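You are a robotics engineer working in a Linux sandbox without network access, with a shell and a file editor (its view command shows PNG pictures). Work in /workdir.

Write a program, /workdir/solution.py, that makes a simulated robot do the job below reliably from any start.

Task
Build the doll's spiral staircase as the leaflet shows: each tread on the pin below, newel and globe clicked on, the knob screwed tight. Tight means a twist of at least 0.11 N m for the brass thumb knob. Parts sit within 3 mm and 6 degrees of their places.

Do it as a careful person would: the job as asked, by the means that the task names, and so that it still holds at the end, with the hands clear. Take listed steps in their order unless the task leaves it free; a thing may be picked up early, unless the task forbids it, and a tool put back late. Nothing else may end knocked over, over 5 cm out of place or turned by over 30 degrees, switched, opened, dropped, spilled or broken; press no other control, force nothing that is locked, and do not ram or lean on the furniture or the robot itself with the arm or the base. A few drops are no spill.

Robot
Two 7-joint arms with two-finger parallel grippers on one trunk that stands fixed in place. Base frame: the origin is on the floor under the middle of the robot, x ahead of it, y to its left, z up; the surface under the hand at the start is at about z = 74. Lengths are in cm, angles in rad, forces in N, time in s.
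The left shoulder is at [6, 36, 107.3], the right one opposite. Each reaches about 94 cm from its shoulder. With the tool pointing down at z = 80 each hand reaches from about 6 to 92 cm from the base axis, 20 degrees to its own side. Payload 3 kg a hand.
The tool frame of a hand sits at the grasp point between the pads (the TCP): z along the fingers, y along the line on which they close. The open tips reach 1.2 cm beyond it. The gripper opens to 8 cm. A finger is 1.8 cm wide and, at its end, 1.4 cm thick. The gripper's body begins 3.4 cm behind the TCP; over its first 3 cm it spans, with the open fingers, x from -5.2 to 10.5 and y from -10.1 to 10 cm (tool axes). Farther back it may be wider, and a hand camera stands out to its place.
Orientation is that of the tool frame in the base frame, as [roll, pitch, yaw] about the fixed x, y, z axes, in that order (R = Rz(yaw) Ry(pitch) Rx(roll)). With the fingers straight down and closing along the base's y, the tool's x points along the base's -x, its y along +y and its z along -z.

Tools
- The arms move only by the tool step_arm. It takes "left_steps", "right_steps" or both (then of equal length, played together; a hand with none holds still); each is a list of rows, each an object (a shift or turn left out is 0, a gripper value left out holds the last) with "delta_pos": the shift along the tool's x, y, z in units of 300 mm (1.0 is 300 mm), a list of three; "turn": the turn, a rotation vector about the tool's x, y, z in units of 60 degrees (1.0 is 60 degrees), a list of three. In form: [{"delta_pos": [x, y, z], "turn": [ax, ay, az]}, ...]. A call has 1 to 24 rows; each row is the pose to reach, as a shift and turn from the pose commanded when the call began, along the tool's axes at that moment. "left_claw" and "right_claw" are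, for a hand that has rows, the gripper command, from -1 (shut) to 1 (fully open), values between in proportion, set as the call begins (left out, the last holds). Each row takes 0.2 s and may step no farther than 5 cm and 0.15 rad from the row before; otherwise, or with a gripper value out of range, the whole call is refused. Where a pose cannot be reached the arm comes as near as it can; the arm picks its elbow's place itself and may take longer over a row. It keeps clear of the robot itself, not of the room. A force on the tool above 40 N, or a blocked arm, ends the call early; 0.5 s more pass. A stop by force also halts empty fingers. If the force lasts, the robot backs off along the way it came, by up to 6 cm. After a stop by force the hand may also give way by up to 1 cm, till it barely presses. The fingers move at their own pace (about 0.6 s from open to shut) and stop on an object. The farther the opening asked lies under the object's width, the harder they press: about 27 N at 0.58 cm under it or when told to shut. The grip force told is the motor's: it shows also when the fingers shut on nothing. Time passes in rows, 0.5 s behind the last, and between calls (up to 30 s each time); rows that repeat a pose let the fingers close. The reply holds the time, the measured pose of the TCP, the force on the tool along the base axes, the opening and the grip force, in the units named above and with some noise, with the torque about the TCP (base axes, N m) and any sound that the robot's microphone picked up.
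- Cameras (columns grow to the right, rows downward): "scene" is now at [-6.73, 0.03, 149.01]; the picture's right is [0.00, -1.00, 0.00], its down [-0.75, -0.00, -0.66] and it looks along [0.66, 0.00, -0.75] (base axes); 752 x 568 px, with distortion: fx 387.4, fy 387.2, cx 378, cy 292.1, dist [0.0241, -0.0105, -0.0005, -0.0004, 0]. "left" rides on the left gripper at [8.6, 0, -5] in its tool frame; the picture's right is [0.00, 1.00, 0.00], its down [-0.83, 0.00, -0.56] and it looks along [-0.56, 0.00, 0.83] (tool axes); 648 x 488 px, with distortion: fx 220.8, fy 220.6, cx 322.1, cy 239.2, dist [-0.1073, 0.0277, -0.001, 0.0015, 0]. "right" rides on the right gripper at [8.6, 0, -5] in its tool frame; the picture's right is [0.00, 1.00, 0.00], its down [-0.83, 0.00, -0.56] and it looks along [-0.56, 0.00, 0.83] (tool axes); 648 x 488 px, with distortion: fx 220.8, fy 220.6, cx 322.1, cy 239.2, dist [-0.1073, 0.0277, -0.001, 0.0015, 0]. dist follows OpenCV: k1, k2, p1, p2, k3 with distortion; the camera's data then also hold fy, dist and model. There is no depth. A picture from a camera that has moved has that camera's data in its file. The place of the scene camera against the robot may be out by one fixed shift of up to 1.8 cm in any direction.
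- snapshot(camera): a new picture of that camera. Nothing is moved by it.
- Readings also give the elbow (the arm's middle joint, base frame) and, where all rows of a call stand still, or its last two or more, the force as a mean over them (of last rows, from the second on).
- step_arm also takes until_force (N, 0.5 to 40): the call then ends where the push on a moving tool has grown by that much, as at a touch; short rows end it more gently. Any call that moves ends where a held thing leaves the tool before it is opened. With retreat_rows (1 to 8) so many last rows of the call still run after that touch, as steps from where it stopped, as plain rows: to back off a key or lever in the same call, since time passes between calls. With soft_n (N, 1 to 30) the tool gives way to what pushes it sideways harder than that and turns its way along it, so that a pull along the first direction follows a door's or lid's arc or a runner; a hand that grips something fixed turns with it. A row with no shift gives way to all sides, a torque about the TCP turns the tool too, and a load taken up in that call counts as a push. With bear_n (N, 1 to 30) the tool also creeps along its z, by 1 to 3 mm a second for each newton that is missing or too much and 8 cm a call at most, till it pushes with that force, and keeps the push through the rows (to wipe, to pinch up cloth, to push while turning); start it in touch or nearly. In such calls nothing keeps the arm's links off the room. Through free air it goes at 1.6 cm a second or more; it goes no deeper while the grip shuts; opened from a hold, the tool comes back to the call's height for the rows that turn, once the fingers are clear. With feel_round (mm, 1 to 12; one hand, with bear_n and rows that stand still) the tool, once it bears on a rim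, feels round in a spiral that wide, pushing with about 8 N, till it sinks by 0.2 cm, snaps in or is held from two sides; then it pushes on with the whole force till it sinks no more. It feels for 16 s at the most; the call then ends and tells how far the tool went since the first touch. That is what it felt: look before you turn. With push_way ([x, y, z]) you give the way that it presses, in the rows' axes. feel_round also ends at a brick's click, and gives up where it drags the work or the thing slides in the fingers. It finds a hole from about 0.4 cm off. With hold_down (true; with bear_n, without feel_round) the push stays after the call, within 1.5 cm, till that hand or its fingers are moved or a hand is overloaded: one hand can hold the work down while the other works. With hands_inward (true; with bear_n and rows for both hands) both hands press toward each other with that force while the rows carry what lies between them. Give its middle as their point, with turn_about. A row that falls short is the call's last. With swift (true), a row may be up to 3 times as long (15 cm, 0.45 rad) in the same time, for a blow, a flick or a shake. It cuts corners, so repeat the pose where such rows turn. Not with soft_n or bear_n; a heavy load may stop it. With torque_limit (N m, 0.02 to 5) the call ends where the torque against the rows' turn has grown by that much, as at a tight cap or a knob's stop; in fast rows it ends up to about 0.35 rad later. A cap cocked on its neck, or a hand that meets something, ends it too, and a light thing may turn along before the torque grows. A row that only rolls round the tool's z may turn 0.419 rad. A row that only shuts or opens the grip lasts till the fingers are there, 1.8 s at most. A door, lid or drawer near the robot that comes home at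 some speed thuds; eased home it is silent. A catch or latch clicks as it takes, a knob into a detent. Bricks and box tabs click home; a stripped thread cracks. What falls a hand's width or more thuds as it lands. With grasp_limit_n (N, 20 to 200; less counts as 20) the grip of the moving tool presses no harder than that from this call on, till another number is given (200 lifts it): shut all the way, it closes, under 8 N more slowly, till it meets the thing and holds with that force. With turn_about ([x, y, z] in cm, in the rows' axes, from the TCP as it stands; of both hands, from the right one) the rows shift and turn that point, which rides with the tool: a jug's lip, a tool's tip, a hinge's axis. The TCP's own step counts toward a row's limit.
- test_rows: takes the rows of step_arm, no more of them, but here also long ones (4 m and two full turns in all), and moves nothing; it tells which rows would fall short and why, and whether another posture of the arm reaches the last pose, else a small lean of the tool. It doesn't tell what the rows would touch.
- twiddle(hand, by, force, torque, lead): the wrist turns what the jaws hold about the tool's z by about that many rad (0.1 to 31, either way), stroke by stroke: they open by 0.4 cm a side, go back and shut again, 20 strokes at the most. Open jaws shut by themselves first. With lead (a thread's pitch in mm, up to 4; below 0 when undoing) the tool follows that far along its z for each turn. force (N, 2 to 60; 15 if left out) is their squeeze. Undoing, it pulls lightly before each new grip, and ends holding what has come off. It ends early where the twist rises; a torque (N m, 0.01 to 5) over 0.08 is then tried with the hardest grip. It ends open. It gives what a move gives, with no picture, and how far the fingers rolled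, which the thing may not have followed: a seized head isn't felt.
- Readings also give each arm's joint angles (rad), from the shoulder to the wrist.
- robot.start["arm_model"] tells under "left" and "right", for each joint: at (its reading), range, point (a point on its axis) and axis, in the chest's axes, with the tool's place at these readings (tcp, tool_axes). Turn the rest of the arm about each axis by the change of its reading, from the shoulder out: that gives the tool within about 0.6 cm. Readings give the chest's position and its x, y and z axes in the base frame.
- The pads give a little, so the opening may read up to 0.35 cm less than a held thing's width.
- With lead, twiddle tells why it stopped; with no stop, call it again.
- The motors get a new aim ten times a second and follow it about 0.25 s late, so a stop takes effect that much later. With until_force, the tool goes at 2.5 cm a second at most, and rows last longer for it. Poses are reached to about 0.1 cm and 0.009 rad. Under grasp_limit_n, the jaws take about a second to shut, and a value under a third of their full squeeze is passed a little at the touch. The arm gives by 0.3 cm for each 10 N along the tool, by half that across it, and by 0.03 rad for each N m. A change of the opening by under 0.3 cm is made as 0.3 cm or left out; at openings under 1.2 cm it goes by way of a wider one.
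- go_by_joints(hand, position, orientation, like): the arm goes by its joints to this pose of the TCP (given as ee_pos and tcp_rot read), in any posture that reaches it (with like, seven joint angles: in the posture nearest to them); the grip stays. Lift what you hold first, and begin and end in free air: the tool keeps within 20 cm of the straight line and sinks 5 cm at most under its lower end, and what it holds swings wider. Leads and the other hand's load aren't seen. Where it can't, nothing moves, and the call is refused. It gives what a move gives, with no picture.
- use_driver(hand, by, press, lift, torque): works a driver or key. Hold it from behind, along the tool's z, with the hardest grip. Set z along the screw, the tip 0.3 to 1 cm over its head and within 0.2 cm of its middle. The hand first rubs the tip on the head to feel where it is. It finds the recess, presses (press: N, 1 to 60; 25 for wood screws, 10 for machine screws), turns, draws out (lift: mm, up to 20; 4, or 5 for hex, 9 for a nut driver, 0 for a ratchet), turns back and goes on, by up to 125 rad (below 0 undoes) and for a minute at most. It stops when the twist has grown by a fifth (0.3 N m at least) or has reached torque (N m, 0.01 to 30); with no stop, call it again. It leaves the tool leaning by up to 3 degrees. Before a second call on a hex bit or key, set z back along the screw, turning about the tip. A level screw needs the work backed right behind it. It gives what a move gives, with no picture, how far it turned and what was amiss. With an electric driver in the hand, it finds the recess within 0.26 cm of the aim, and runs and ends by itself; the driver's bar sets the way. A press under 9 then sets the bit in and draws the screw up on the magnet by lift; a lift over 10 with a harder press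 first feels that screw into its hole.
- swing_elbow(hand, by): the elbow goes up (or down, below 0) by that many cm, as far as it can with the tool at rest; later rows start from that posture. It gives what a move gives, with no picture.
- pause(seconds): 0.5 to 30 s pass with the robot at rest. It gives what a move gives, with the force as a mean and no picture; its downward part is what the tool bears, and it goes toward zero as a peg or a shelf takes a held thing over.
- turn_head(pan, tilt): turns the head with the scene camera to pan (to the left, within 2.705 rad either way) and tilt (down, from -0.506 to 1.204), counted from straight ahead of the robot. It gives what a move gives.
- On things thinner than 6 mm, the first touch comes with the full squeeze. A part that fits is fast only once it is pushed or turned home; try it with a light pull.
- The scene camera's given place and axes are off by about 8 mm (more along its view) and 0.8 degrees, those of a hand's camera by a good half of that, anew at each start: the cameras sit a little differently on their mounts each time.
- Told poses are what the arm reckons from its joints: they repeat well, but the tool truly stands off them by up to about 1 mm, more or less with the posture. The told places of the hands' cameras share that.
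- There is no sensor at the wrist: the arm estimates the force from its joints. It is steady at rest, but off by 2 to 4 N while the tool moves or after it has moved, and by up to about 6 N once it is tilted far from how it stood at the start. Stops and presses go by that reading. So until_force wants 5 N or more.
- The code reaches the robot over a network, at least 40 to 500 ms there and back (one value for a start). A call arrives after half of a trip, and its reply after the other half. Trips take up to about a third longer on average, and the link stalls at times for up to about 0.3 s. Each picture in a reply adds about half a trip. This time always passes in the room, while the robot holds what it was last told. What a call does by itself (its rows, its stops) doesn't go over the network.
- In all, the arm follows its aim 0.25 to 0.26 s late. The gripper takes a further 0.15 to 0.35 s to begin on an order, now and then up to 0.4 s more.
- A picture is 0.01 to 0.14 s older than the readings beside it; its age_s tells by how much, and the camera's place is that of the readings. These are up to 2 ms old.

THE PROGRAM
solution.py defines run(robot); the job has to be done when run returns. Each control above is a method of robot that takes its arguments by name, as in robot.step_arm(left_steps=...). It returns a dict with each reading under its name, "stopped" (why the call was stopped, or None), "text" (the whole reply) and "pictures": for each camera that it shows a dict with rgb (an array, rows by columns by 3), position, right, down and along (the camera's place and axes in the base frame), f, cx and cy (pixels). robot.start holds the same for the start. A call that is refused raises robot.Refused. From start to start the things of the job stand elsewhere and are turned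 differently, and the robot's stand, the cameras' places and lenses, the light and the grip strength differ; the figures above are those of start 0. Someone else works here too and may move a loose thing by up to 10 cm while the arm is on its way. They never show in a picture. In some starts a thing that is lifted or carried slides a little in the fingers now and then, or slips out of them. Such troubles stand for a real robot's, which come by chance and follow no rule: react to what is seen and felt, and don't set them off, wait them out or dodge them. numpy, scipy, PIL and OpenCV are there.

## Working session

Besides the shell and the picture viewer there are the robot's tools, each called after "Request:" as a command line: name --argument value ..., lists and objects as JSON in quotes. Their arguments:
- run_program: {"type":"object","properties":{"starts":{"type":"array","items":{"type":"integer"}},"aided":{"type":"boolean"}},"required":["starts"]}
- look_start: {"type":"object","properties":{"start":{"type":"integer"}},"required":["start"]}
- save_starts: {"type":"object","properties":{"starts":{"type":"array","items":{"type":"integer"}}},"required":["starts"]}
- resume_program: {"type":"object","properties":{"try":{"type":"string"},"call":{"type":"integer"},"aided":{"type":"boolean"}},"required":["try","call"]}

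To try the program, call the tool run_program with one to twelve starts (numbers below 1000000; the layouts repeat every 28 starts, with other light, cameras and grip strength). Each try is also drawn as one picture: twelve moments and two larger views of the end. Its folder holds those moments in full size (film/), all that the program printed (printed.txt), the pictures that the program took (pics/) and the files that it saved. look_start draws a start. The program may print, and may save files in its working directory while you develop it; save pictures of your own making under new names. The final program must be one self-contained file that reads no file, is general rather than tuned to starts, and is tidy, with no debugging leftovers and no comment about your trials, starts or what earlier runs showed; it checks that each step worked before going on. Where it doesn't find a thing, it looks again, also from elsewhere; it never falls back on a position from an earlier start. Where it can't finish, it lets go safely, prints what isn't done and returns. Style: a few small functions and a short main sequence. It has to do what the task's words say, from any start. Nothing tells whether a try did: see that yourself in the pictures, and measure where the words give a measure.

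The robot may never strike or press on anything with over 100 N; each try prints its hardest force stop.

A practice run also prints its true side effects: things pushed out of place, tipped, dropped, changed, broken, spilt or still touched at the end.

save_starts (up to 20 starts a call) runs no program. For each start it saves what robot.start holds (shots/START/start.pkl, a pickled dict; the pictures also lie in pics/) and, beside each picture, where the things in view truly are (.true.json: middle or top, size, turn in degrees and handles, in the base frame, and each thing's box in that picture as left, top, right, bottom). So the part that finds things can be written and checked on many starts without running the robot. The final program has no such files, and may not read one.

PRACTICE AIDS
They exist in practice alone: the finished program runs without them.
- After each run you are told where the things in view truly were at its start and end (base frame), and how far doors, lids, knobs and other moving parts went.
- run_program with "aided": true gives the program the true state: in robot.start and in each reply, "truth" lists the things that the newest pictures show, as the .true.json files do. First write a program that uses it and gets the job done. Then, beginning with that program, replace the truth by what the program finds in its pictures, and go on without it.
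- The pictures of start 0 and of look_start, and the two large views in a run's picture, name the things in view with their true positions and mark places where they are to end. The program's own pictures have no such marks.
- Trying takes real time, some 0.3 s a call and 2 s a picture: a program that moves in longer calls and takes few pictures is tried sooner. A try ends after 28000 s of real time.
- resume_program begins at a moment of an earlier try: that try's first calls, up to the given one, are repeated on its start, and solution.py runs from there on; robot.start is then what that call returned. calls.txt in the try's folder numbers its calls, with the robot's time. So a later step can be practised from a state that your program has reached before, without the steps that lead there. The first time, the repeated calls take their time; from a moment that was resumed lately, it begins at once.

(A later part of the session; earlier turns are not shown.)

Request:
run_program --starts '[114,86,88,97,101,105,42,59]' --aided true

```text
start 114: the program ran to its end; ended at 836 s after 355 calls; force stops 0; side effects: none; picture: runs/036_start114/film.png
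truly, at the start (base frame, cm): stair tread middle [49.7, 21.6, 78.7], turned -177.0 degrees; stair tread middle [49.1, -8.6, 78.7], turned -108.0 degrees; stair tread middle [52.8, 41.0, 78.7], turned -78.0 degrees; stair tread middle [45.9, -31.9, 78.7], turned -178.0 degrees; stair tread middle [60.1, 21.3, 78.7], turned 91.0 degrees; stair tread middle [59.0, -15.4, 78.7], turned 105.0 degrees; stair tread middle [60.9, 39.0, 78.7], turned -88.0 degrees; stair tread middle [56.9, -29.4, 78.7], turned -36.0 degrees; stair tread middle [70.3, 21.1, 78.7], turned 11.0 degrees; stair tread middle [46.6, -19.7, 78.7], turned -159.0 degrees; stair tread middle [73.0, 37.2, 78.7], turned 44.0 degrees; wide landing middle [74.2, -28.6, 78.7], turned 84.0 degrees; wooden collar middle [50.5, 10.0, 75.9], turned 141.0 degrees; tiny bay topiary middle [66.4, -29.1, 77.4], turned -39.0 degrees; brass thumb knob middle [60.2, 30.1, 76.2], turned 35.0 degrees; newel post middle [48.8, 1.4, 78.4], turned -90.0 degrees
truly, at the end (base frame, cm): stair tread middle [49.7, 21.6, 78.7], turned -177.0 degrees; stair tread middle [49.1, -8.6, 78.7], turned -108.0 degrees; stair tread middle [52.8, 41.0, 78.7], turned -78.0 degrees; stair tread middle [66.3, 4.8, 78.2], turned 49.0 degrees; stair tread middle [60.1, 21.3, 78.7], turned 91.0 degrees; stair tread middle [59.0, -15.4, 78.7], turned 105.0 degrees; stair tread middle [61.0, 39.0, 78.7], turned -88.0 degrees; stair tread middle [63.1, 0.5, 80.1], turned -180.0 degrees; stair tread middle [70.3, 21.1, 78.7], turned 11.0 degrees; stair tread middle [46.6, -19.7, 78.7], turned -159.0 degrees; stair tread middle [73.0, 37.2, 78.7], turned 44.0 degrees; wide landing middle [74.2, -28.6, 78.7], turned 84.0 degrees; wooden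 collar middle [50.5, 10.0, 75.9], turned 141.0 degrees; tiny bay topiary middle [66.4, -29.1, 77.4], turned -39.0 degrees; brass thumb knob middle [60.2, 30.1, 76.2], turned 35.0 degrees; newel post middle [57.7, 4.6, 79.8], turned -94.0 degrees
 globe at [57.74  4.57 82.8 ] [-0.9 -0.3 11. ] d [ 0.  0. -0.] [-0.  0.  0.] q 0.80
[22] c204 refit globe at [57.76  4.58 82.8 ] [-1.  -1.5 10.6] d [ 0.01  0.01 -0.  ] [ 0.6 -0.6  1.2] q 0.75
[23] c211 hold globe d [0.   0.03 0.  ] [ 0. -0.  0.] q 0.55 w [-9.18, -0.03, 8.65, -0.0, -0.1, 149.8] g 1.54
[24] c211 look_at_guide newel at [57.75  4.62 76.37] [-0.   0.   0.1] d [ 0.    0.02 -0.  ] [-0.  0.  0.] q 0.42
[25] c215 hold globe d [0.   0.01 0.01] [-0. -0. -0.] q 0.59 w [-7.64, 2.56, 6.41, -0.1, -0.3, 150.2] g 1.54
   SOUND 217 ['heard: snap']
STATE call 223 time 514.4
[26] c227 refit tread at [ 49.06 -30.43  75.  ] [  -0.1   -0.2 -177.6] d [ 0.03 -0.11 -0.  ] [-0.1 -0.2 -0. ] q 0.60
[27] c229 refit tread at [ 49.04 -30.43  74.97] [  -0.1   -0.1 -177.7] d [-0.02  0.   -0.04] [ 0.   0.2 -0.1] q 0.59
   SWING 234 off [-0.02  0.    0.02 -0.   -0.01 -0.    0.01] q2 0.21 dt 2.2
   SWING 235 off [-0.01  0.    0.01 -0.01 -0.01  0.01  0.  ] q2 0.54 dt 2.2
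   SWING 236 off [-0.03  0.01  0.05  0.01 -0.04 -0.01  0.01] q2 0.87 dt 2.3
DROP c237 tread [61.3  5.  81.1] [-0.06  0.99 -0.14]
STOCK c325 lacks ['landing'] col[50.5, 10.0, 76.0] top[66.4, -29.1, 77.5] kno[60.2, 30.1, 76.2] tre[60.2, 21.2, 78.7] tre[70.2, 21.0, 78.7] tre[49.8, 21.6, 78.7] tre[56.9, -29.4, 78.7] tre[49.2, -8.6, 78.7] tre[73.0, 37.1, 78.6] tre[59.0, -15.5, 78.7] tre[46.7, -19.7, 78.8] tre[60.9, 39.0, 78.7] tre[52.8, 41.0, 78.7] tre[75.4, -28.8, 78.7]
TRUE r tread[66.3, 4.8, 78.2]L98
STATE call 326 time 767.2
PLAN c326 tread z0.0 right rail 55 score 2.40 from [ 53.5 -28.8  75. ] lean 0 (6s)
[28] c329 refit tread at [ 53.55 -28.77  75.01] [ -0.3   0.3 -36.1] d [0.01 0.04 0.01] [-0.3  0.3 -0.3] q 0.62
[29] c331 refit tread at [ 53.54 -28.75  75.01] [ -0.3   0.4 -36.3] d [-0.01  0.01  0.  ] [ 0.   0.1 -0.1] q 0.61
[30] c339 hold tread d [ 0.03 -0.01  0.05] [ 0.8 -0.7 -1.2] q 0.56 w [-0.25, -3.55, 20.75, -0.4, -0.8, -178.8] g 0.36
[31] c339 look_at_guide rod at [66.18  1.84 98.62] [-0. -0.  0.] d [-0.08 -0.01  0.  ] [-0. -0. -0.] q 0.85
[32] c343 hold tread d [ 0.06  0.04 -0.03] [-0.1  0.2 -0.4] q 0.54 w [0.71, 0.01, 20.46, 0.5, -0.0, -179.9] g 0.36
[33] c348 hold tread d [0.07 0.03 0.02] [ 0.1  0.  -0.1] q 0.46 w [0.75, 0.02, 0.04, -0.0, -0.1, -179.7] g 0.36
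[34] c354 refit tread at [66.29  1.85 76.39] [  -0.1   -0.3 -180. ] d [ 0.1   0.01 -0.03] [-0.1 -0.3  0. ] q 0.48
STATE call 355 time 835.9
SUMMARY t 835.9 calls 355 | OK | c141 the globe does not sit right yet | OK | DROP tread | lying 0 | OK

start 86: the program ran to its end; ended at 959 s after 413 calls; force stops 0; side effects: none; picture: runs/036_start86/film.png
truly, at the start (base frame, cm): stair tread middle [49.7, 21.6, 78.7], turned -177.0 degrees; stair tread middle [49.1, -8.6, 78.7], turned -108.0 degrees; stair tread middle [52.8, 41.0, 78.7], turned -78.0 degrees; stair tread middle [45.9, -31.9, 78.7], turned -178.0 degrees; stair tread middle [60.1, 21.3, 78.7], turned 91.0 degrees; stair tread middle [59.0, -15.5, 78.7], turned 105.0 degrees; stair tread middle [61.0, 39.0, 78.7], turned -88.0 degrees; stair tread middle [56.9, -29.5, 78.7], turned -36.0 degrees; stair tread middle [70.3, 21.0, 78.7], turned 11.0 degrees; stair tread middle [46.6, -19.7, 78.7], turned -159.0 degrees; stair tread middle [73.0, 37.1, 78.7], turned 44.0 degrees; wide landing middle [74.2, -28.6, 78.7], turned 84.0 degrees; wooden collar middle [50.5, 10.0, 75.9], turned 141.0 degrees; tiny bay topiary middle [66.4, -29.1, 77.4], turned -39.0 degrees; brass thumb knob middle [60.2, 30.1, 76.2], turned 35.0 degrees; newel post middle [48.8, 1.4, 78.4], turned -90.0 degrees
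truly, at the end (base frame, cm): stair tread middle [49.8, 21.6, 78.7], turned -177.0 degrees; stair tread middle [49.1, -8.6, 78.7], turned -108.0 degrees; stair tread middle [52.8, 41.0, 78.7], turned -78.0 degrees; stair tread middle [58.8, -5.9, 77.5], turned 26.0 degrees; stair tread middle [60.2, 21.3, 78.7], turned 91.0 degrees; stair tread middle [68.6, -15.1, 78.7], turned 75.0 degrees; stair tread middle [61.0, 39.0, 78.7], turned -88.0 degrees; stair tread middle [56.9, -29.5, 78.7], turned -36.0 degrees; stair tread middle [70.3, 21.0, 78.7], turned 11.0 degrees; stair tread middle [46.6, -19.7, 78.7], turned -159.0 degrees; stair tread middle [73.0, 37.1, 78.7], turned 44.0 degrees; wide landing middle [74.2, -28.6, 78.7], turned 84.0 degrees; wooden collar middle [50.5, 10.0, 75.9], turned 141.0 degrees; tiny bay topiary middle [66.4, -29.1, 77.4], turned -39.0 degrees; brass thumb knob middle [60.2, 30.1, 76.2], turned 35.0 degrees; newel post middle [57.7, 4.6, 79.8], turned -86.0 degrees
e[60.2, 21.3, 78.7] tre[70.3, 21.0, 78.7] tre[49.8, 21.6, 78.7] tre[59.1, -15.5, 78.7] tre[56.9, -29.4, 78.7] tre[46.7, -19.7, 78.8] tre[73.0, 37.1, 78.7] tre[61.0, 39.1, 78.7] tre[52.8, 41.0, 78.7] tre[74.1, -29.7, 78.7] lan[58.7, -6.1, 78.7]L101
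TRUE r tread[58.8, -5.9, 77.5]L101
STATE call 289 time 657.0
PLAN c289 tread z0.0 STOPOVER tread right rail 30 score 2.10 from [ 61.3 -18.1  75. ] lean 0 (142s)
[28] c292 refit tread at [ 61.29 -18.06  75.04] [ -0.1  -0.2 105. ] d [0.03 0.01 0.05] [-0.1 -0.2  0. ] q 0.58
[29] c294 refit tread at [ 61.28 -18.06  75.05] [ -0.1  -0.2 105. ] d [-0.01  0.    0.02] [ 0.  0. -0.] q 0.27
   TROUBLE c294 the tread is not where it should be
the tread is not where it should be; looking again
STOCK c340 lacks [] col[50.6, 10.0, 76.0] kno[60.3, 30.1, 76.3] top[66.5, -29.1, 77.6] tre[49.2, -8.6, 78.7] tre[60.2, 21.3, 78.7] tre[70.3, 21.0, 78.7] tre[56.9, -29.4, 78.7] tre[49.8, 21.6, 78.7] tre[68.6, -15.1, 78.7] tre[46.7, -19.7, 78.8] tre[73.0, 37.1, 78.7] tre[61.0, 39.1, 78.7] tre[52.8, 41.0, 78.7] tre[74.1, -29.7, 78.7] lan[58.7, -6.1, 78.7]L102
PLAN c340 tread z0.0 STOPOVER landing left board 30 score 0.92 from [54.3 -3.6 76.6] lean 102 (89s)
[30] c346 refit landing at [54.24 -3.69 76.57] [89.9 48.3 26.8] d [-0.09 -0.06  0.  ] [0.  1.1 0.4] q 0.25
[31] c348 refit landing at [54.24 -3.69 76.45] [89.9 49.  26.9] d [-0.    0.   -0.12] [ 0.7 -0.7  0.1] q 0.23
   TROUBLE c350 the fingers missed the landing
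the fingers missed the landing; looking again
STOCK c398 lacks [] col[50.6, 10.0, 76.0] top[66.5, -29.1, 77.6] kno[60.2, 30.1, 76.3] tre[49.2, -8.6, 78.7] tre[60.2, 21.3, 78.7] tre[70.3, 21.0, 78.7] tre[56.9, -29.4, 78.8] tre[49.8, 21.6, 78.7] tre[46.7, -19.7, 78.8] tre[68.6, -15.1, 78.7] tre[73.0, 37.1, 78.7] tre[61.0, 39.1, 78.7] tre[52.8, 41.0, 78.7] tre[75.3, -28.8, 78.7] lan[58.7, -6.1, 78.7]L101
PLAN c398 tread z0.0 STOPOVER landing left board 30 score 0.92 from [54.4 -3.6 76.5] lean 101 (53s)
[32] c403 refit landing at [54.26 -3.65 76.57] [90.  48.4 26.8] d [-0.09 -0.03  0.04] [0.4 1.  0.6] q 0.25
[33] c405 refit landing at [54.23 -3.66 76.45] [89.9 48.6 26.7] d [-0.03 -0.01 -0.12] [ 0.4 -0.7 -0.1] q 0.24
   TROUBLE c407 the fingers missed the landing
the fingers missed the landing; looking again
SUMMARY t 958.7 calls 413 | OK | c143 the globe does not sit right yet | OK | DROP tread | lying 1 | c294 the tread is not where it should be | c350 the fingers missed the landing | c407 the fingers missed the landing | GAVE UP

start 88: the program ran to its end; ended at 881 s after 369 calls; force stops 0; side effects: none; picture: runs/036_start88/film.png
truly, at the start (base frame, cm): stair tread middle [46.5, 4.9, 78.0], turned 70.0 degrees; stair tread middle [56.5, -28.7, 78.7], turned 88.0 degrees; stair tread middle [51.3, 27.0, 78.7], turned -151.0 degrees; stair tread middle [50.4, -44.6, 78.7], turned -35.0 degrees; stair tread middle [60.5, 10.9, 78.7], turned -26.0 degrees; stair tread middle [64.2, -26.7, 78.7], turned -105.0 degrees; stair tread middle [64.0, 23.2, 78.7], turned 60.0 degrees; stair tread middle [63.5, -40.5, 78.7], turned -59.0 degrees; stair tread middle [63.4, 33.0, 78.2], turned -6.0 degrees; stair tread middle [76.8, -24.0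, 78.7], turned -101.0 degrees; stair tread middle [74.6, 21.6, 78.7], turned -51.0 degrees; wide landing middle [78.9, -37.7, 78.7], turned -143.0 degrees; wooden collar middle [58.1, -13.5, 75.9], turned -11.0 degrees; tiny bay topiary middle [55.7, 1.1, 77.4], turned -107.0 degrees; brass thumb knob middle [47.6, -23.9, 75.3], turned -93.0 degrees; newel post middle [53.8, -8.6, 78.4], turned -90.0 degrees
truly, at the end (base frame, cm): stair tread middle [54.9, 19.0, 78.7], turned -180.0 degrees; stair tread middle [56.5, -28.7, 78.7], turned 88.0 degrees; stair tread middle [51.3, 27.0, 78.7], turned -151.0 degrees; stair tread middle [71.0, -11.5, 83.2], turned -119.0 degrees; stair tread middle [69.3, -11.0, 81.6], turned -149.0 degrees; stair tread middle [64.2, -26.7, 78.7], turned -105.0 degrees; stair tread middle [64.0, 23.2, 78.7], turned 60.0 degrees; stair tread middle [68.1, -9.4, 80.1], turned -180.0 degrees; stair tread middle [63.4, 33.0, 78.2], turned -6.0 degrees; stair tread middle [76.8, -24.0, 78.7], turned -101.0 degrees; stair tread middle [74.6, 21.7, 78.7], turned -51.0 degrees; wide landing middle [78.9, -37.7, 78.7], turned -143.0 degrees; wooden collar middle [58.1, -13.5, 75.9], turned -11.0 degrees; tiny bay topiary middle [55.6, 1.2, 77.4], turned -107.0 degrees; brass thumb knob middle [47.6, -23.9, 75.3], turned -93.0 degrees; newel post middle [53.8, -8.6, 78.4], turned -90.0 degrees
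 0.04] [ 0.   0.6 -0.5] q 0.44 w [0.74, -0.06, 1.48, -0.6, 0.0, -148.9] g 0.32
[28] c274 refit tread at [71.08 -7.82 78.13] [   2.6    1.1 -149.6] d [-0.06 -0.01  0.09] [2.6 1.1 0.3] q 0.42
STATE call 275 time 673.5
   SWING 278 off [ 0.02  0.   -0.02 -0.    0.01  0.   -0.  ] q2 0.23 dt 2.6
   SWING 279 off [ 0.04  0.   -0.04 -0.    0.01  0.01 -0.  ] q2 0.31 dt 2.6
[29] c281 refit tread at [ 46.93 -44.01  75.  ] [  0.3   0.4 -35.3] d [-0.1  -0.01  0.02] [ 0.3  0.4 -0.2] q 0.54
[30] c283 refit tread at [ 46.94 -44.01  74.99] [  0.2   0.4 -35.3] d [ 0.01 -0.01 -0.01] [-0. -0.  0.] q 0.51
DROP c286 tread [ 46.9 -44.   78. ] [-0.01  0.42 -0.91]
   FLOOR c336 [70.4  -7.99] 0.0
STOCK c336 lacks [] kno[47.6, -23.9, 75.4] new[53.8, -8.6, 78.6] top[55.6, 1.1, 77.6] glo[57.3, -6.6, 76.0] col[58.1, -13.5, 76.0] lan[78.9, -37.7, 78.7] tre[56.5, -28.7, 78.7] tre[64.2, -26.6, 78.7] tre[74.5, 21.6, 78.7] tre[64.0, 23.1, 78.8] tre[76.9, -23.9, 78.7] tre[54.9, 18.9, 78.8] tre[50.1, -44.5, 78.7] tre[63.4, 33.0, 78.2]L17 tre[51.3, 27.0, 78.7]
TRUE 
STATE call 337 time 813.2
PLAN c337 tread z3.2 right rail 55 score 2.36 from [ 46.7 -44.1  75. ] lean 0 (2s)
   SWING 339 off [-0.01  0.    0.01 -0.   -0.   -0.    0.01] q2 0.38 dt 2.1
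   SWING 340 off [-0.02 -0.    0.02  0.   -0.   -0.01  0.  ] q2 0.35 dt 2.0
[31] c342 refit tread at [ 46.62 -44.15  75.  ] [  0.3   0.3 -32.7] d [-0.09 -0.03  0.01] [ 0.3  0.3 -0.1] q 0.52
[32] c344 refit tread at [ 46.65 -44.17  74.98] [  0.2   0.1 -32.7] d [ 0.02 -0.02 -0.02] [-0.  -0.2  0.1] q 0.48
   SWING 349 off [-0.03  0.    0.03 -0.   -0.    0.   -0.  ] q2 0.12 dt 2.3
   SWING 350 off [-0.08  0.    0.08 -0.   -0.02  0.    0.01] q2 0.14 dt 2.2
   SWING 351 off [-0.05 -0.    0.06  0.   -0.    0.01 -0.  ] q2 0.14 dt 2.7
[33] c354 hold tread d [-0.   -0.23 -0.31] [ 2.3 -0.1 -0.1] q 0.56 w [3.24, -2.3, 20.84, 1.2, -0.1, -118.3] g 0.32
   FLOOR c354 [70.33 -7.8 ] 0.1
[34] c354 look_at_guide rod at [71.07 -7.9  98.66] [ 0.  -0.   0.1] d [-0.06 -0.1  -0.01] [ 0. -0.  0.] q 0.77
[35] c358 hold tread d [ 0.02 -0.01 -0.03] [ 0.1 -0.   0.2] q 0.60 w [0.72, -0.07, 20.48, 0.2, 0.1, -120.0] g 0.32
[36] c362 hold tread d [ 0.   -0.02  0.03] [-0.  0. -0.] q 0.39 w [0.8, -0.06, 3.11, 0.2, 0.1, -119.1] g 0.32
[37] c368 refit tread at [71.08 -7.85 79.77] [   2.7    1.  -119. ] d [0.01 0.05 0.15] [2.7 1.  0.9] q 0.42
STATE call 369 time 880.5
SUMMARY t 880.5 calls 369 | DROP tread | lying 1 | OK but lying | DROP tread | lying 1 | OK | DROP tread | lying 0 | OK

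start 97: the program ran to its end; ended at 924 s after 411 calls; force stops 0; side effects: none; picture: runs/036_start97/film.png
truly, at the start (base frame, cm): stair tread middle [57.2, 15.3, 78.7], turned -63.0 degrees; stair tread middle [59.9, -17.8, 78.7], turned -13.0 degrees; stair tread middle [56.0, 33.0, 78.7], turned -120.0 degrees; stair tread middle [56.5, -40.1, 78.7], turned -65.0 degrees; stair tread middle [69.2, 15.9, 78.7], turned -105.0 degrees; stair tread middle [69.2, -21.7, 78.7], turned -105.0 degrees; stair tread middle [69.2, 27.6, 78.7], turned -105.0 degrees; stair tread middle [67.6, -40.1, 78.7], turned -11.0 degrees; stair tread middle [80.6, 16.7, 78.7], turned 160.0 degrees; stair tread middle [78.6, -24.3, 78.7], turned 168.0 degrees; stair tread middle [88.8, 29.4, 78.2], turned -153.0 degrees; wide landing middle [79.6, -34.6, 78.7], turned 130.0 degrees; wooden collar middle [63.3, 35.4, 75.9], turned 17.0 degrees; tiny bay topiary middle [52.7, -28.1, 76.5], turned 46.0 degrees; brass thumb knob middle [60.7, 6.8, 76.2], turned 153.0 degrees; newel post middle [58.8, -3.6, 78.4], turned -90.0 degrees
truly, at the end (base frame, cm): stair tread middle [77.3, 3.7, 76.5], turned 84.0 degrees; stair tread middle [59.9, -17.8, 78.7], turned -13.0 degrees; stair tread middle [56.0, 33.0, 78.7], turned -120.0 degrees; stair tread middle [74.3, -5.9, 81.6], turned -150.0 degrees; stair tread middle [73.1, -4.4, 80.1], turned 180.0 degrees; stair tread middle [69.2, -21.7, 78.7], turned -105.0 degrees; stair tread middle [69.2, 27.6, 78.7], turned -105.0 degrees; stair tread middle [76.0, -6.5, 83.2], turned -120.0 degrees; stair tread middle [80.6, 16.7, 78.7], turned 160.0 degrees; stair tread middle [78.6, -24.3, 78.7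], turned 168.0 degrees; stair tread middle [88.8, 29.4, 78.2], turned -153.0 degrees; wide landing middle [79.6, -34.6, 78.7], turned 130.0 degrees; wooden collar middle [63.3, 35.4, 75.9], turned 17.0 degrees; tiny bay topiary middle [52.7, -28.1, 76.5], turned 46.0 degrees; brass thumb knob middle [60.7, 6.8, 76.2], turned 153.0 degrees; newel post middle [58.8, -3.6, 78.4], turned -90.0 degrees
[2.28, -3.39, 21.01, -0.5, -5.2, -148.0] g 0.33
[15] c277 look_at_guide rod at [76.06 -2.9  98.63] [0.  0.  0.1] d [-0.09 -0.05 -0.01] [ 0.  0. -0.] q 0.77
[16] c281 hold tread d [ 0.    0.01 -0.  ] [ 0.2  0.2 -0.3] q 0.59 w [0.76, -0.05, 20.51, -0.2, -0.3, -149.6] g 0.33
[17] c286 hold tread d [ 0.02 -0.07  0.02] [0.3 0.6 0.5] q 0.38 w [0.72, -0.01, 1.57, 0.0, -0.8, -149.8] g 0.33
[18] c292 refit tread at [76.08 -2.85 78.04] [   2.2    1.  -150. ] d [0.02 0.05 0.05] [ 2.2  1.  -0.1] q 0.44
STATE call 293 time 663.2
   SWING 296 off [ 0.03  0.   -0.03 -0.    0.02  0.   -0.01] q2 0.52 dt 2.2
   SWING 297 off [ 0.  0. -0. -0.  0.  0. -0.] q2 0.73 dt 2.1
[19] c299 refit tread at [ 64.17 -41.04  74.99] [  0.3   0.4 -10.8] d [-0.08 -0.12  0.01] [0.3 0.4 0. ] q 0.60
[20] c301 refit tread at [ 64.19 -41.04  74.98] [  0.3   0.3 -10.7] d [ 0.02 -0.   -0.  ] [-0.  -0.1  0. ] q 0.58
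DROP c304 tread [ 64.2 -41.1  78. ] [ 0.18  0.85 -0.49]
STOCK c381 lacks ['tread'] new[58.8, -3.6, 78.5] top[52.7, -28.0, 76.7] glo[74.8, -15.3, 75.9] col[63.3, 35.3, 75.9] tre[59.8, -17.8, 78.7] kno[60.7, 6.8, 76.3] lan[79.7, -34.5, 78.7] tre[69.2, 27.6, 78.7] tre[78.7, -24.2, 78.7] tre[69.2, -21.6, 78.7] tre[67.3, -40.0, 78.7] tre[80.6, 16.6, 78.7] tre[88.8, 29.3, 78.3]L10 tre[56.0, 33.0, 78.7]
TRUE r tread[77.3, 3.7, 76.5]L111
STATE call 382 time 864.1
PLAN c382 tread z3.2 right rail 55 score 2.36 from [ 64. -41.  75.] lean 0 (2s)
[21] c385 refit tread at [ 63.96 -41.17  74.99] [ 0.1  0.4 -8.4] d [-0.06 -0.13  0.02] [ 0.1  0.4 -0.1] q 0.58
[22] c387 refit tread at [ 63.97 -41.17  74.98] [ 0.   0.5 -8.4] d [ 0.01 -0.   -0.01] [-0.1  0.1 -0. ] q 0.58
   SWING 392 off [-0.02 -0.    0.03  0.   -0.02 -0.    0.01] q2 0.49 dt 2.7
   SWING 393 off [-0.03 -0.    0.03  0.   -0.01  0.01  0.  ] q2 0.31 dt 3.2
[23] c396 hold tread d [-0.01 -0.2  -0.29] [ 2.1 -0.2  0. ] q 0.54 w [3.22, -2.29, 20.9, 1.2, 0.1, -118.2] g 0.36
[24] c396 look_at_guide rod at [76.07 -2.93 98.64] [0.  0.  0.1] d [-0.07 -0.05 -0.01] [ 0.  0. -0.] q 0.67
[25] c400 hold tread d [ 0.04 -0.   -0.02] [ 0.1  0.2 -0.2] q 0.59 w [0.75, -0.0, 20.41, -0.1, -0.0, -119.7] g 0.36
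[26] c404 hold tread d [-0.01 -0.02 -0.04] [ 0.3  0.1 -0. ] q 0.40 w [0.79, -0.08, 3.07, -0.0, -0.1, -119.4] g 0.36
[27] c410 refit tread at [76.09 -2.88 79.73] [   2.8    1.1 -120.2] d [0.01 0.05 0.14] [ 2.8  1.1 -0.2] q 0.42
STATE call 411 time 924.2
SUMMARY t 924.2 calls 411 | DROP tread | lying 0 | OK | DROP tread | lying 0 | OK | DROP tread | lying 0 | OK

start 101: the program ran to its end; ended at 827 s after 389 calls; force stops 0; side effects: none; picture: runs/036_start101/film.png
truly, at the start (base frame, cm): stair tread middle [59.4, 10.9, 78.7], turned -105.0 degrees; stair tread middle [56.5, -24.8, 78.7], turned 175.0 degrees; stair tread middle [54.6, 23.9, 78.7], turned -94.0 degrees; stair tread middle [54.8, -40.3, 78.7], turned 64.0 degrees; stair tread middle [67.4, 7.8, 78.7], turned 92.0 degrees; stair tread middle [69.4, -23.4, 78.7], turned -92.0 degrees; stair tread middle [65.5, 23.8, 78.7], turned 98.0 degrees; stair tread middle [66.2, -45.0, 78.7], turned 3.0 degrees; stair tread middle [78.5, 12.6, 78.7], turned 10.0 degrees; stair tread middle [78.8, -25.7, 78.7], turned 65.0 degrees; stair tread middle [79.7, 22.9, 78.7], turned 109.0 degrees; wide landing middle [88.6, -41.0, 78.3], turned -171.0 degrees; wooden collar middle [52.3, -6.9, 74.8], turned -92.0 degrees; tiny bay topiary middle [54.6, -2.9, 77.4], turned -76.0 degrees; brass thumb knob middle [84.5, 4.8, 76.2], turned 105.0 degrees; newel post middle [58.8, -8.6, 78.4], turned -90.0 degrees
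truly, at the end (base frame, cm): stair tread middle [60.1, -35.1, 78.7], turned -135.0 degrees; stair tread middle [73.1, -9.5, 80.1], turned -180.0 degrees; stair tread middle [76.1, -11.5, 83.2], turned -119.0 degrees; stair tread middle [74.4, -11.0, 81.6], turned -149.0 degrees; stair tread middle [67.4, 7.8, 78.7], turned 92.0 degrees; stair tread middle [69.4, -23.4, 78.7], turned -92.0 degrees; stair tread middle [65.5, 23.8, 78.7], turned 98.0 degrees; stair tread middle [66.2, -45.0, 78.7], turned 3.0 degrees; stair tread middle [78.5, 12.6, 78.7], turned 10.0 degrees; stair tread middle [73.2, -24.7, 78.7], turned 81.0 degrees; stair tread middle [79.7, 22.9, 78.7], turned 109.0 degrees; wide landing middle [89.8, -41.4, 78.1], turned -168.0 degrees; wooden collar middle [52.3, -6.9, 74.8], turned -92.0 degrees; tiny bay topiary middle [54.6, -2.9, 77.4], turned -76.0 degrees; brass thumb knob middle [75.5, -38.1, 76.2], turned 0.0 degrees; newel post middle [58.8, -8.6, 78.4], turned -90.0 degrees
05] [-0.1 -0.2  0.2] q 0.55
   SWING 294 off [-0.01 -0.    0.01  0.   -0.   -0.01 -0.  ] q2 0.42 dt 2.2
   SWING 295 off [-0.01  0.    0.01 -0.   -0.01  0.    0.01] q2 0.32 dt 2.1
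   SWING 296 off [-0.04  0.01  0.04 -0.   -0.02 -0.01  0.01] q2 0.29 dt 2.2
DROP c297 tread [ 66.7 -11.6  80.9] [ 0.45 -0.88 -0.13]
STOCK c342 lacks [] new[58.8, -8.6, 78.5] top[54.6, -2.9, 77.6] kno[75.5, -38.1, 76.2] col[52.4, -6.9, 75.0]L90 tre[78.5, 12.6, 78.8] tre[67.5, 7.8, 78.8] tre[65.5, 23.8, 78.8] tre[69.4, -23.2, 78.7] tre[79.7, 22.9, 78.8] glo[62.1, -9.8, 75.9] tre[66.1, -45.0, 78.7] tre[54.6, 24.0, 78.8] tre[73.2, -24.7, 78.7] lan[89.9, -41.3, 78.1]L11 tre[63.4, -15.9, 76.5]L96
TRUE r tread[63.3, -15.9, 76.3]L96  collar[52.3, -6.9, 74.8]L90
STATE call 343 time 729.5
PLAN c343 tread z3.2 STOPOVER tread right railing 70 score 1.20 from [ 66.5 -12.   77.5] lean 96 (8s)
[29] c346 refit tread at [ 66.46 -11.96  77.41] [  95.4    5.1 -175.4] d [-0.05  0.08 -0.07] [-0.8 -0.3 -0.1] q 0.53
   SWING 348 off [-0.01  0.    0.01 -0.   -0.01 -0.    0.01] q2 0.39 dt 1.5
[30] c350 refit tread at [ 66.46 -11.95  77.4 ] [  95.5    5.  -175.5] d [ 0.    0.01 -0.01] [ 0.1  0.  -0.1] q 0.49
[31] c356 hold tread d [0.26 0.02 0.37] [-3.7 -0.4  0.8] q 0.47 w [-14.06, -24.09, 0.75, -0.0, 0.7, -138.6] g 0.24
   STOP 357 step_arm stopped in row 16 (right
[32] c362 refit tread at [ 61.14 -31.76  74.92] [   0.1   -0.8 -134.5] d [ 0.03 -0.01 -0.08] [ 0.1 -0.8  0.5] q 0.47
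PLAN c362 tread z3.2 right rail 55 score 2.06 from [53.3 27.1 75. ] lean 0 (16s)
[33] c365 refit tread at [53.09 27.15 75.01] [  0.2   0.1 -93.7] d [-0.23  0.02 -0.01] [0.2 0.1 0.1] q 0.52
[34] c367 refit tread at [53.09 27.14 74.97] [  0.3   0.2 -93.8] d [ 0.   -0.02 -0.04] [ 0.1  0.1 -0.1] q 0.50
[35] c374 hold tread d [-0.06 -0.11 -0.07] [ 1.2 -0.2  0.3] q 0.54 w [3.32, -2.47, 20.72, 0.9, 0.2, -119.2] g 0.32
[36] c374 look_at_guide rod at [76.15 -7.89 98.64] [ 0.  -0.   0.1] d [-0.05 -0.03 -0.01] [ 0. -0.  0.] q 0.70
[37] c378 hold tread d [-0.   -0.09 -0.06] [0.8 0.4 0.4] q 0.62 w [0.72, 0.09, 20.45, 0.8, -0.5, -119.7] g 0.32
[38] c382 hold tread d [ 0.07 -0.06 -0.07] [ 0.4  0.2 -0.1] q 0.40 w [0.74, 0.04, 3.15, 0.3, -0.2, -117.9] g 0.32
[39] c388 refit tread at [76.09 -7.79 79.76] [   2.3    0.7 -118.8] d [-0.06  0.1   0.12] [2.3 0.7 1.2] q 0.44
STATE call 389 time 826.8
SUMMARY t 826.8 calls 389 | DROP tread | lying 0 | c127 the tread is not where it should be | OK | DROP landing | lying 0 | OK | DROP tread | lying 1 | OK

start 105: the program ran to its end; ended at 822 s after 378 calls; force stops 0; side effects: none; picture: runs/036_start105/film.png
truly, at the start (base frame, cm): stair tread middle [54.8, 6.8, 78.7], turned -115.0 degrees; stair tread middle [56.3, -37.6, 78.7], turned -169.0 degrees; stair tread middle [57.3, 25.8, 78.7], turned -151.0 degrees; stair tread middle [54.5, -49.7, 77.9], turned 139.0 degrees; stair tread middle [67.8, 7.6, 78.7], turned -9.0 degrees; stair tread middle [67.5, -29.3, 78.7], turned 151.0 degrees; stair tread middle [66.6, 25.6, 78.7], turned 77.0 degrees; stair tread middle [67.2, -48.5, 78.4], turned -174.0 degrees; stair tread middle [79.0, 10.9, 78.7], turned -105.0 degrees; stair tread middle [79.0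, -26.7, 78.7], turned -105.0 degrees; stair tread middle [78.0, 22.6, 78.7], turned 122.0 degrees; wide landing middle [79.1, -43.5, 78.7], turned -151.0 degrees; wooden collar middle [56.7, -0.3, 75.9], turned -169.0 degrees; tiny bay topiary middle [62.2, -19.2, 77.4], turned 0.0 degrees; brass thumb knob middle [52.6, -5.2, 75.5], turned 127.0 degrees; newel post middle [58.8, -8.6, 78.4], turned -90.0 degrees
truly, at the end (base frame, cm): stair tread middle [73.1, -9.4, 80.1], turned -180.0 degrees; stair tread middle [74.3, -11.0, 81.6], turned -150.0 degrees; stair tread middle [57.3, 25.8, 78.7], turned -151.0 degrees; stair tread middle [54.5, -49.7, 77.9], turned 139.0 degrees; stair tread middle [67.8, 7.6, 78.7], turned -9.0 degrees; stair tread middle [76.0, -11.6, 83.2], turned -120.0 degrees; stair tread middle [66.6, 25.6, 78.7], turned 77.0 degrees; stair tread middle [67.2, -48.5, 78.4], turned -175.0 degrees; stair tread middle [60.0, 15.8, 78.7], turned -180.0 degrees; stair tread middle [79.0, -26.7, 78.7], turned -105.0 degrees; stair tread middle [78.0, 22.6, 78.7], turned 122.0 degrees; wide landing middle [79.2, -43.4, 78.7], turned -151.0 degrees; wooden collar middle [56.7, -0.3, 75.9], turned -169.0 degrees; tiny bay topiary middle [62.2, -19.2, 77.4], turned 0.0 degrees; brass thumb knob middle [52.6, -5.2, 75.5], turned 127.0 degrees; newel post middle [58.8, -8.6, 78.4], turned -90.0 degrees
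 [ 0.  -0.3 -0.2] q 0.56
[22] c273 refit tread at [ 59.08 -35.53  74.99] [   0.1   -0.5 -168.8] d [ 0.    0.02 -0.04] [ 0.1 -0.1  0.1] q 0.54
[23] c280 hold tread d [-0.06 -0.1  -0.08] [1.2 0.3 0.9] q 0.54 w [1.78, -3.49, 20.77, 0.6, -1.2, -149.4] g 0.34
[24] c280 look_at_guide rod at [76.13 -7.97 98.62] [ 0. -0.  0.] d [-0.09  0.02 -0.02] [ 0. -0.  0.] q 0.80
[25] c284 hold tread d [ 0.02 -0.04 -0.  ] [ 0.1 -0.1  0.6] q 0.56 w [0.76, 0.11, 20.51, 0.8, -0.5, -150.1] g 0.34
[26] c289 hold tread d [ 0.07 -0.05 -0.08] [ 0.7  0.3 -0.9] q 0.40 w [0.7, 0.06, 1.55, -0.8, 0.2, -148.7] g 0.34
[27] c295 refit tread at [76.09 -7.95 78.06] [   2.1    0.8 -149.4] d [-0.04  0.02  0.07] [2.1 0.8 0.6] q 0.42
STATE call 296 time 645.0
[28] c299 refit tread at [ 72.67 -37.05  75.03] [  -0.    -0.2 -176.4] d [-0.07  0.03  0.01] [-0.  -0.2 -0.3] q 0.55
[29] c301 refit tread at [ 72.68 -37.01  75.02] [  -0.    -0.3 -176.2] d [ 0.    0.04 -0.01] [ 0.  -0.1  0.2] q 0.51
DROP c304 tread [ 72.6 -37.   78. ] [-0.73  0.68 -0.  ]
STOCK c350 lacks [] top[62.2, -19.2, 77.6] kno[52.7, -5.2, 75.6]L35 new[58.8, -8.6, 78.5] lan[79.2, -43.4, 78.8] col[56.7, -0.3, 76.0] glo[65.0, -41.3, 75.9] tre[67.8, 7.5, 78.7] tre[66.7, 25.5, 78.7] tre[60.1, 15.8, 78.7] tre[69.9, -38.6, 78.8] tre[79.1, -26.6, 78.7] tre[78.0, 22.5, 78.8] tre[67.3, -48.5, 78.4]L18 tre[57.3, 25.8, 78.7] tre[54.6, -49.8, 77.8]L24
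TRUE mb knob[52.6, -5.2, 75.5]L34
STATE call 351 time 766.1
PLAN c351 tread z3.2 right rail 55 score 2.35 from [ 72.8 -36.9  75. ] lean 0 (5s)
[30] c354 refit tread at [ 72.78 -36.84  75.04] [   0.1   -0.2 -174.8] d [-0.07  0.06  0.01] [ 0.1 -0.2 -0.4] q 0.48
[31] c356 refit tread at [ 72.78 -36.81  75.06] [  -0.    -0.2 -174.7] d [0.   0.02 0.02] [-0.1 -0.   0.1] q 0.50
[32] c363 hold tread d [-0.09 -0.17 -0.08] [ 1.1 -0.1  0.5] q 0.49 w [3.34, -2.37, 20.62, 0.9, 0.0, -119.5] g 0.31
[33] c363 look_at_guide rod at [76.16 -8.02 98.64] [ 0.  -0.  -0.1] d [-0.08 -0.01 -0.  ] [ 0. -0. -0.] q 0.70
[34] c367 hold tread d [ 0.01 -0.12 -0.06] [0.8 0.1 0.7] q 0.55 w [0.74, 0.1, 20.46, 1.0, -0.3, -120.1] g 0.31
[35] c371 hold tread d [ 0.04 -0.05 -0.01] [ 0.5  0.8 -0.2] q 0.39 w [0.75, 0.05, 3.12, 0.1, -0.8, -118.3] g 0.31
[36] c377 refit tread at [76.15 -7.97 79.73] [   2.2    0.8 -119.7] d [-0.01  0.05  0.11] [2.2 0.8 0.4] q 0.41
STATE call 378 time 822.4
SUMMARY t 822.4 calls 378 | DROP tread | lying 0 | OK | DROP landing | lying 0 | c226 the tread is not where it should be | OK | DROP tread | lying 0 | OK

start 42: the program ran to its end; ended at 1120 s after 509 calls; force stops 0; side effects: none; picture: runs/036_start42/film.png
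truly, at the start (base frame, cm): stair tread middle [59.4, 15.9, 78.7], turned -105.0 degrees; stair tread middle [58.1, -13.8, 78.7], turned 159.0 degrees; stair tread middle [57.5, 26.7, 78.7], turned 3.0 degrees; stair tread middle [62.0, -38.7, 78.7], turned -112.0 degrees; stair tread middle [87.9, 29.3, 78.3], turned -82.0 degrees; stair tread middle [69.1, -22.5, 78.7], turned -120.0 degrees; stair tread middle [66.8, 38.3, 78.1], turned -14.0 degrees; stair tread middle [73.4, -32.7, 78.7], turned -167.0 degrees; stair tread middle [79.0, 15.9, 78.7], turned -105.0 degrees; stair tread middle [79.2, -21.3, 78.7], turned -165.0 degrees; stair tread middle [77.9, 31.6, 78.7], turned -65.0 degrees; wide landing middle [83.5, -42.3, 78.7], turned 176.0 degrees; wooden collar middle [55.1, 3.6, 75.9], turned -19.0 degrees; tiny bay topiary middle [63.1, 5.5, 77.4], turned -2.0 degrees; brass thumb knob middle [52.7, 11.8, 75.6], turned -92.0 degrees; newel post middle [58.8, -3.6, 78.4], turned -90.0 degrees
truly, at the end (base frame, cm): stair tread middle [59.4, 15.9, 78.7], turned -105.0 degrees; stair tread middle [76.0, -6.6, 83.2], turned -119.0 degrees; stair tread middle [77.8, -6.2, 84.7], turned -89.0 degrees; stair tread middle [62.0, -38.7, 78.7], turned -112.0 degrees; stair tread middle [74.3, -6.0, 81.6], turned -150.0 degrees; stair tread middle [69.1, -22.5, 78.7], turned -120.0 degrees; stair tread middle [65.5, 39.1, 77.8], turned 10.0 degrees; stair tread middle [73.4, -32.7, 78.7], turned -167.0 degrees; stair tread middle [73.1, -4.5, 80.1], turned -180.0 degrees; stair tread middle [79.2, -21.3, 78.7], turned -165.0 degrees; stair tread middle [60.1, -17.4, 78.7], turned -118.0 degrees; wide landing middle [83.5, -42.3, 78.7], turned 175.0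 degrees; wooden collar middle [55.1, 3.6, 75.9], turned -19.0 degrees; tiny bay topiary middle [63.1, 5.5, 77.4], turned -2.0 degrees; brass thumb knob middle [52.8, 11.8, 75.6], turned -93.0 degrees; newel post middle [58.8, -3.6, 78.4], turned -90.0 degrees
1.8, 75.6]L97 mb knob[52.8, 11.8, 75.6]L39
STATE call 415 time 922.2
PLAN c415 tread z4.8 STOPOVER landing right railing 90 score 1.01 from [ 65.6 -35.9  76.1] lean 100 (2s)
   SWING 417 off [-0.01 -0.    0.02  0.   -0.   -0.01 -0.  ] q2 0.26 dt 2.3
[34] c419 refit landing at [ 65.49 -35.98  76.  ] [-18.6 -93.6  83.4] d [-0.07 -0.05 -0.07] [-2.2  5.5  1. ] q 0.32
[35] c421 refit landing at [ 65.49 -35.93  75.98] [-18.1 -92.1  82. ] d [-0.    0.04 -0.02] [-1.3  1.9  0. ] q 0.28
   SWING 426 off [ 0.01 -0.   -0.01  0.   -0.    0.    0.  ] q2 0.09 dt 2.0
   SWING 427 off [-0.  0. -0. -0.  0.  0. -0.] q2 0.14 dt 2.0
   SWING 428 off [ 0.01  0.   -0.01 -0.    0.   -0.   -0.  ] q2 0.35 dt 2.1
[36] c430 hold landing d [ 0.02 -0.04 -0.11] [-4.1 -0.9  1.1] q 0.32 w [-15.3, -10.82, 0.63, 1.7, 0.4, -138.8] g 0.35
   STOP 431 step_arm stopped in row 16 (right
[37] c436 refit landing at [ 60.09 -13.94  74.94] [  -0.2   -0.5 -134.9] d [-0.2   0.11 -0.01] [-0.2 -0.4  0.1] q 0.20
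   TROUBLE c436 the landing is not where it should be
the landing is not where it should be; looking again
STOCK c479 lacks [] kno[52.7, 11.8, 75.6]L39 top[63.1, 5.5, 77.6] new[58.8, -3.6, 78.5] col[55.1, 3.6, 75.9] glo[69.0, -39.3, 75.9] tre[60.2, -17.4, 78.7] tre[62.0, -38.6, 78.7] tre[59.4, 16.0, 78.7] tre[69.2, -22.4, 78.7] tre[73.4, -32.7, 78.7] tre[57.4, 26.7, 78.7] tre[79.2, -21.3, 78.7] tre[65.4, 39.1, 77.8] lan[83.5, -42.3, 78.7]
PLAN c479 tread z4.8 left rail 55 score 1.65 from [54.4 25.1 75. ] lean 0 (4s)
[38] c483 refit tread at [54.43 25.02 74.99] [0.1 0.3 2.8] d [ 0.03 -0.07  0.01] [0.1 0.3 0. ] q 0.55
[39] c485 refit tread at [54.42 25.04 74.98] [0.  0.3 2.7] d [-0.    0.02 -0.01] [-0.1 -0.  -0.1] q 0.52
[40] c493 hold tread d [-0.03 -0.22 -0.24] [ 1.9 -0.5  0.7] q 0.52 w [3.91, 1.56, 20.88, 1.4, 1.0, -88.7] g 0.32
[41] c493 look_at_guide rod at [76.14 -3.02 98.6 ] [ 0. -0. -0.] d [-0.1  -0.08  0.  ] [ 0. -0.  0.] q 0.62
[42] c497 hold tread d [ 0.08 -0.08 -0.07] [0.4 0.2 0.4] q 0.50 w [0.68, -0.03, 20.53, 0.4, 0.0, -89.8] g 0.32
[43] c501 hold tread d [ 0.   -0.01 -0.08] [ 0.5 -0.  -0.1] q 0.40 w [0.72, -0.12, 4.73, 0.1, 0.2, -89.1] g 0.32
[44] c507 refit tread at [76.13 -2.96 81.31] [  2.3   0.8 -88.9] d [-0.01  0.06  0.16] [2.3 0.8 1.1] q 0.42
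STATE call 508 time 1119.6
SUMMARY t 1119.6 calls 508 | DROP tread | lying 0 | c111 refused go_by_joints | OK | DROP tread | lying 0 | OK | DROP tread | lying 0 | OK | DROP tread | lying 1 | c436 the landing is not where it should be | OK

start 59: the program ran to its end; ended at 818 s after 354 calls; force stops 0; side effects: none; picture: runs/036_start59/film.png
truly, at the start (base frame, cm): stair tread middle [36.5, 18.0, 78.7], turned -87.0 degrees; stair tread middle [39.4, -11.7, 78.7], turned -105.0 degrees; stair tread middle [38.4, 41.2, 78.7], turned 5.0 degrees; stair tread middle [39.4, -23.4, 78.7], turned -105.0 degrees; stair tread middle [49.3, 22.0, 78.7], turned 5.0 degrees; stair tread middle [50.7, -13.0, 78.7], turned 77.0 degrees; stair tread middle [50.9, 42.3, 78.7], turned -113.0 degrees; stair tread middle [49.2, -23.4, 78.7], turned -105.0 degrees; stair tread middle [60.0, 23.1, 78.7], turned 99.0 degrees; stair tread middle [60.6, -8.9, 78.7], turned 117.0 degrees; stair tread middle [59.8, 43.6, 78.7], turned -98.0 degrees; wide landing middle [65.6, -26.7, 78.7], turned 98.0 degrees; wooden collar middle [34.7, 2.9, 75.9], turned 172.0 degrees; tiny bay topiary middle [32.9, -21.0, 76.5], turned 148.0 degrees; brass thumb knob middle [42.9, 15.6, 76.2], turned 55.0 degrees; newel post middle [38.8, 6.4, 78.4], turned -90.0 degrees
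truly, at the end (base frame, cm): stair tread middle [36.5, 18.0, 78.7], turned -87.0 degrees; stair tread middle [53.1, 5.5, 80.1], turned -180.0 degrees; stair tread middle [56.0, 3.4, 83.2], turned -119.0 degrees; stair tread middle [54.3, 4.0, 81.6], turned -149.0 degrees; stair tread middle [49.3, 22.0, 78.7], turned 5.0 degrees; stair tread middle [50.7, -13.0, 78.7], turned 77.0 degrees; stair tread middle [50.9, 42.3, 78.7], turned -112.0 degrees; stair tread middle [63.8, -6.4, 79.0], turned -158.0 degrees; stair tread middle [55.8, 13.7, 76.8], turned 22.0 degrees; stair tread middle [60.6, -8.8, 78.7], turned 117.0 degrees; stair tread middle [59.8, 43.6, 78.7], turned -98.0 degrees; wide landing middle [66.6, -26.7, 78.7], turned 97.0 degrees; wooden collar middle [34.7, 2.9, 75.9], turned 172.0 degrees; tiny bay topiary middle [32.9, -21.0, 76.5], turned 148.0 degrees; brass thumb knob middle [42.9, 15.6, 76.2], turned 55.0 degrees; newel post middle [38.8, 6.4, 78.4], turned -90.0 degrees
1 -20.06  74.97] [  -0.1    0.  -105. ] d [ 0.08 -0.1  -0.02] [-0.1  0.   0. ] q 0.61
[13] c214 refit tread at [ 38.91 -20.02  74.98] [  -0.     0.1 -104.9] d [-0.    0.04  0.01] [0.1 0.  0.1] q 0.59
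[14] c221 hold tread d [0.2  0.25 0.06] [ 0.6 -1.2 -2.9] q 0.50 w [1.88, -3.21, 20.84, 0.9, -2.0, -147.8] g 0.35
[15] c221 look_at_guide rod at [56.2   6.88 98.63] [ 0. -0.  0.] d [-0.01  0.02 -0.01] [ 0. -0. -0.] q 0.80
[16] c225 hold tread d [ 0.09  0.02 -0.01] [-0.1  0.4 -0.1] q 0.59 w [0.83, 0.07, 20.49, 0.2, 0.0, -150.3] g 0.35
[17] c230 hold tread d [ 0.17  0.06 -0.11] [ 0.2  0.  -0.6] q 0.38 w [0.83, 0.02, 1.66, 0.2, -0.0, -149.3] g 0.35
[18] c236 refit tread at [56.23  6.92 78.09] [   1.8    1.  -149.2] d [0.03 0.04 0.04] [1.8 0.9 0.7] q 0.41
STATE call 237 time 539.6
[19] c241 refit tread at [61.98 20.25 75.05] [-0.4  0.1 98.7] d [0.06 0.03 0.01] [-0.4  0.1  0.1] q 0.62
[20] c243 refit tread at [61.99 20.26 75.03] [-0.3 -0.1 98.6] d [ 0.01  0.01 -0.02] [ 0.  -0.2 -0. ] q 0.60
DROP c248 tread [53.7  9.1 81.1] [ 0.45 -0.88 -0.13]
   SWING 290 off [-0.01  0.    0.01 -0.   -0.    0.    0.  ] q2 0.30 dt 2.1
STOCK c324 lacks ['landing', 'tread'] new[38.8, 6.4, 78.5] top[32.9, -21.0, 76.7] glo[43.7, 6.8, 75.9] col[34.7, 2.9, 76.0] kno[42.9, 15.6, 76.3] tre[50.8, -13.0, 78.7] tre[49.3, 22.0, 78.7] tre[38.4, 41.2, 78.8] tre[50.9, 42.4, 78.7] tre[59.9, 43.7, 78.7] tre[36.5, 18.0, 78.7] tre[60.6, -8.8, 78.7] tre[66.6, -27.8, 78.9]L17
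TRUE r tread[55.8, 13.7, 76.8]L102
STATE call 325 time 754.0
PLAN c325 tread z3.2 left rail 55 score 2.35 from [35.4 39.5 75. ] lean 0 (2s)
[21] c329 refit tread at [35.44 39.47 75.04] [0.3 0.3 4.7] d [-0.01 -0.04  0.01] [ 0.3  0.3 -0. ] q 0.62
[22] c331 refit tread at [35.47 39.46 75.03] [0.2 0.3 4.7] d [ 0.03 -0.   -0.  ] [-0.1  0.  -0. ] q 0.58
[23] c339 hold tread d [-0.06 -0.09 -0.19] [ 1.3 -0.2 -0.1] q 0.57 w [3.26, -2.46, 20.79, 0.6, 0.3, -118.8] g 0.32
[24] c339 look_at_guide rod at [56.15  7.01 98.64] [ 0.  -0.   0.1] d [-0.16 -0.06  0.  ] [ 0. -0.  0.] q 0.70
[25] c343 hold tread d [ 0.04 -0.07 -0.05] [0.6 0.5 0.1] q 0.58 w [0.65, 0.01, 20.48, 0.5, -0.5, -119.4] g 0.32
[26] c347 hold tread d [ 0.07  0.   -0.03] [-0.  -0.1  0.1] q 0.41 w [0.68, -0.09, 3.23, 0.3, 0.0, -118.8] g 0.32
[27] c353 refit tread at [56.19  7.08 79.74] [   2.7    0.8 -119. ] d [0.03 0.08 0.15] [2.7 0.7 1. ] q 0.43
STATE call 354 time 818.1
SUMMARY t 818.1 calls 354 | DROP tread | lying 0 | OK | DROP landing | lying 0 | OK | DROP tread | lying 0 | OK
```

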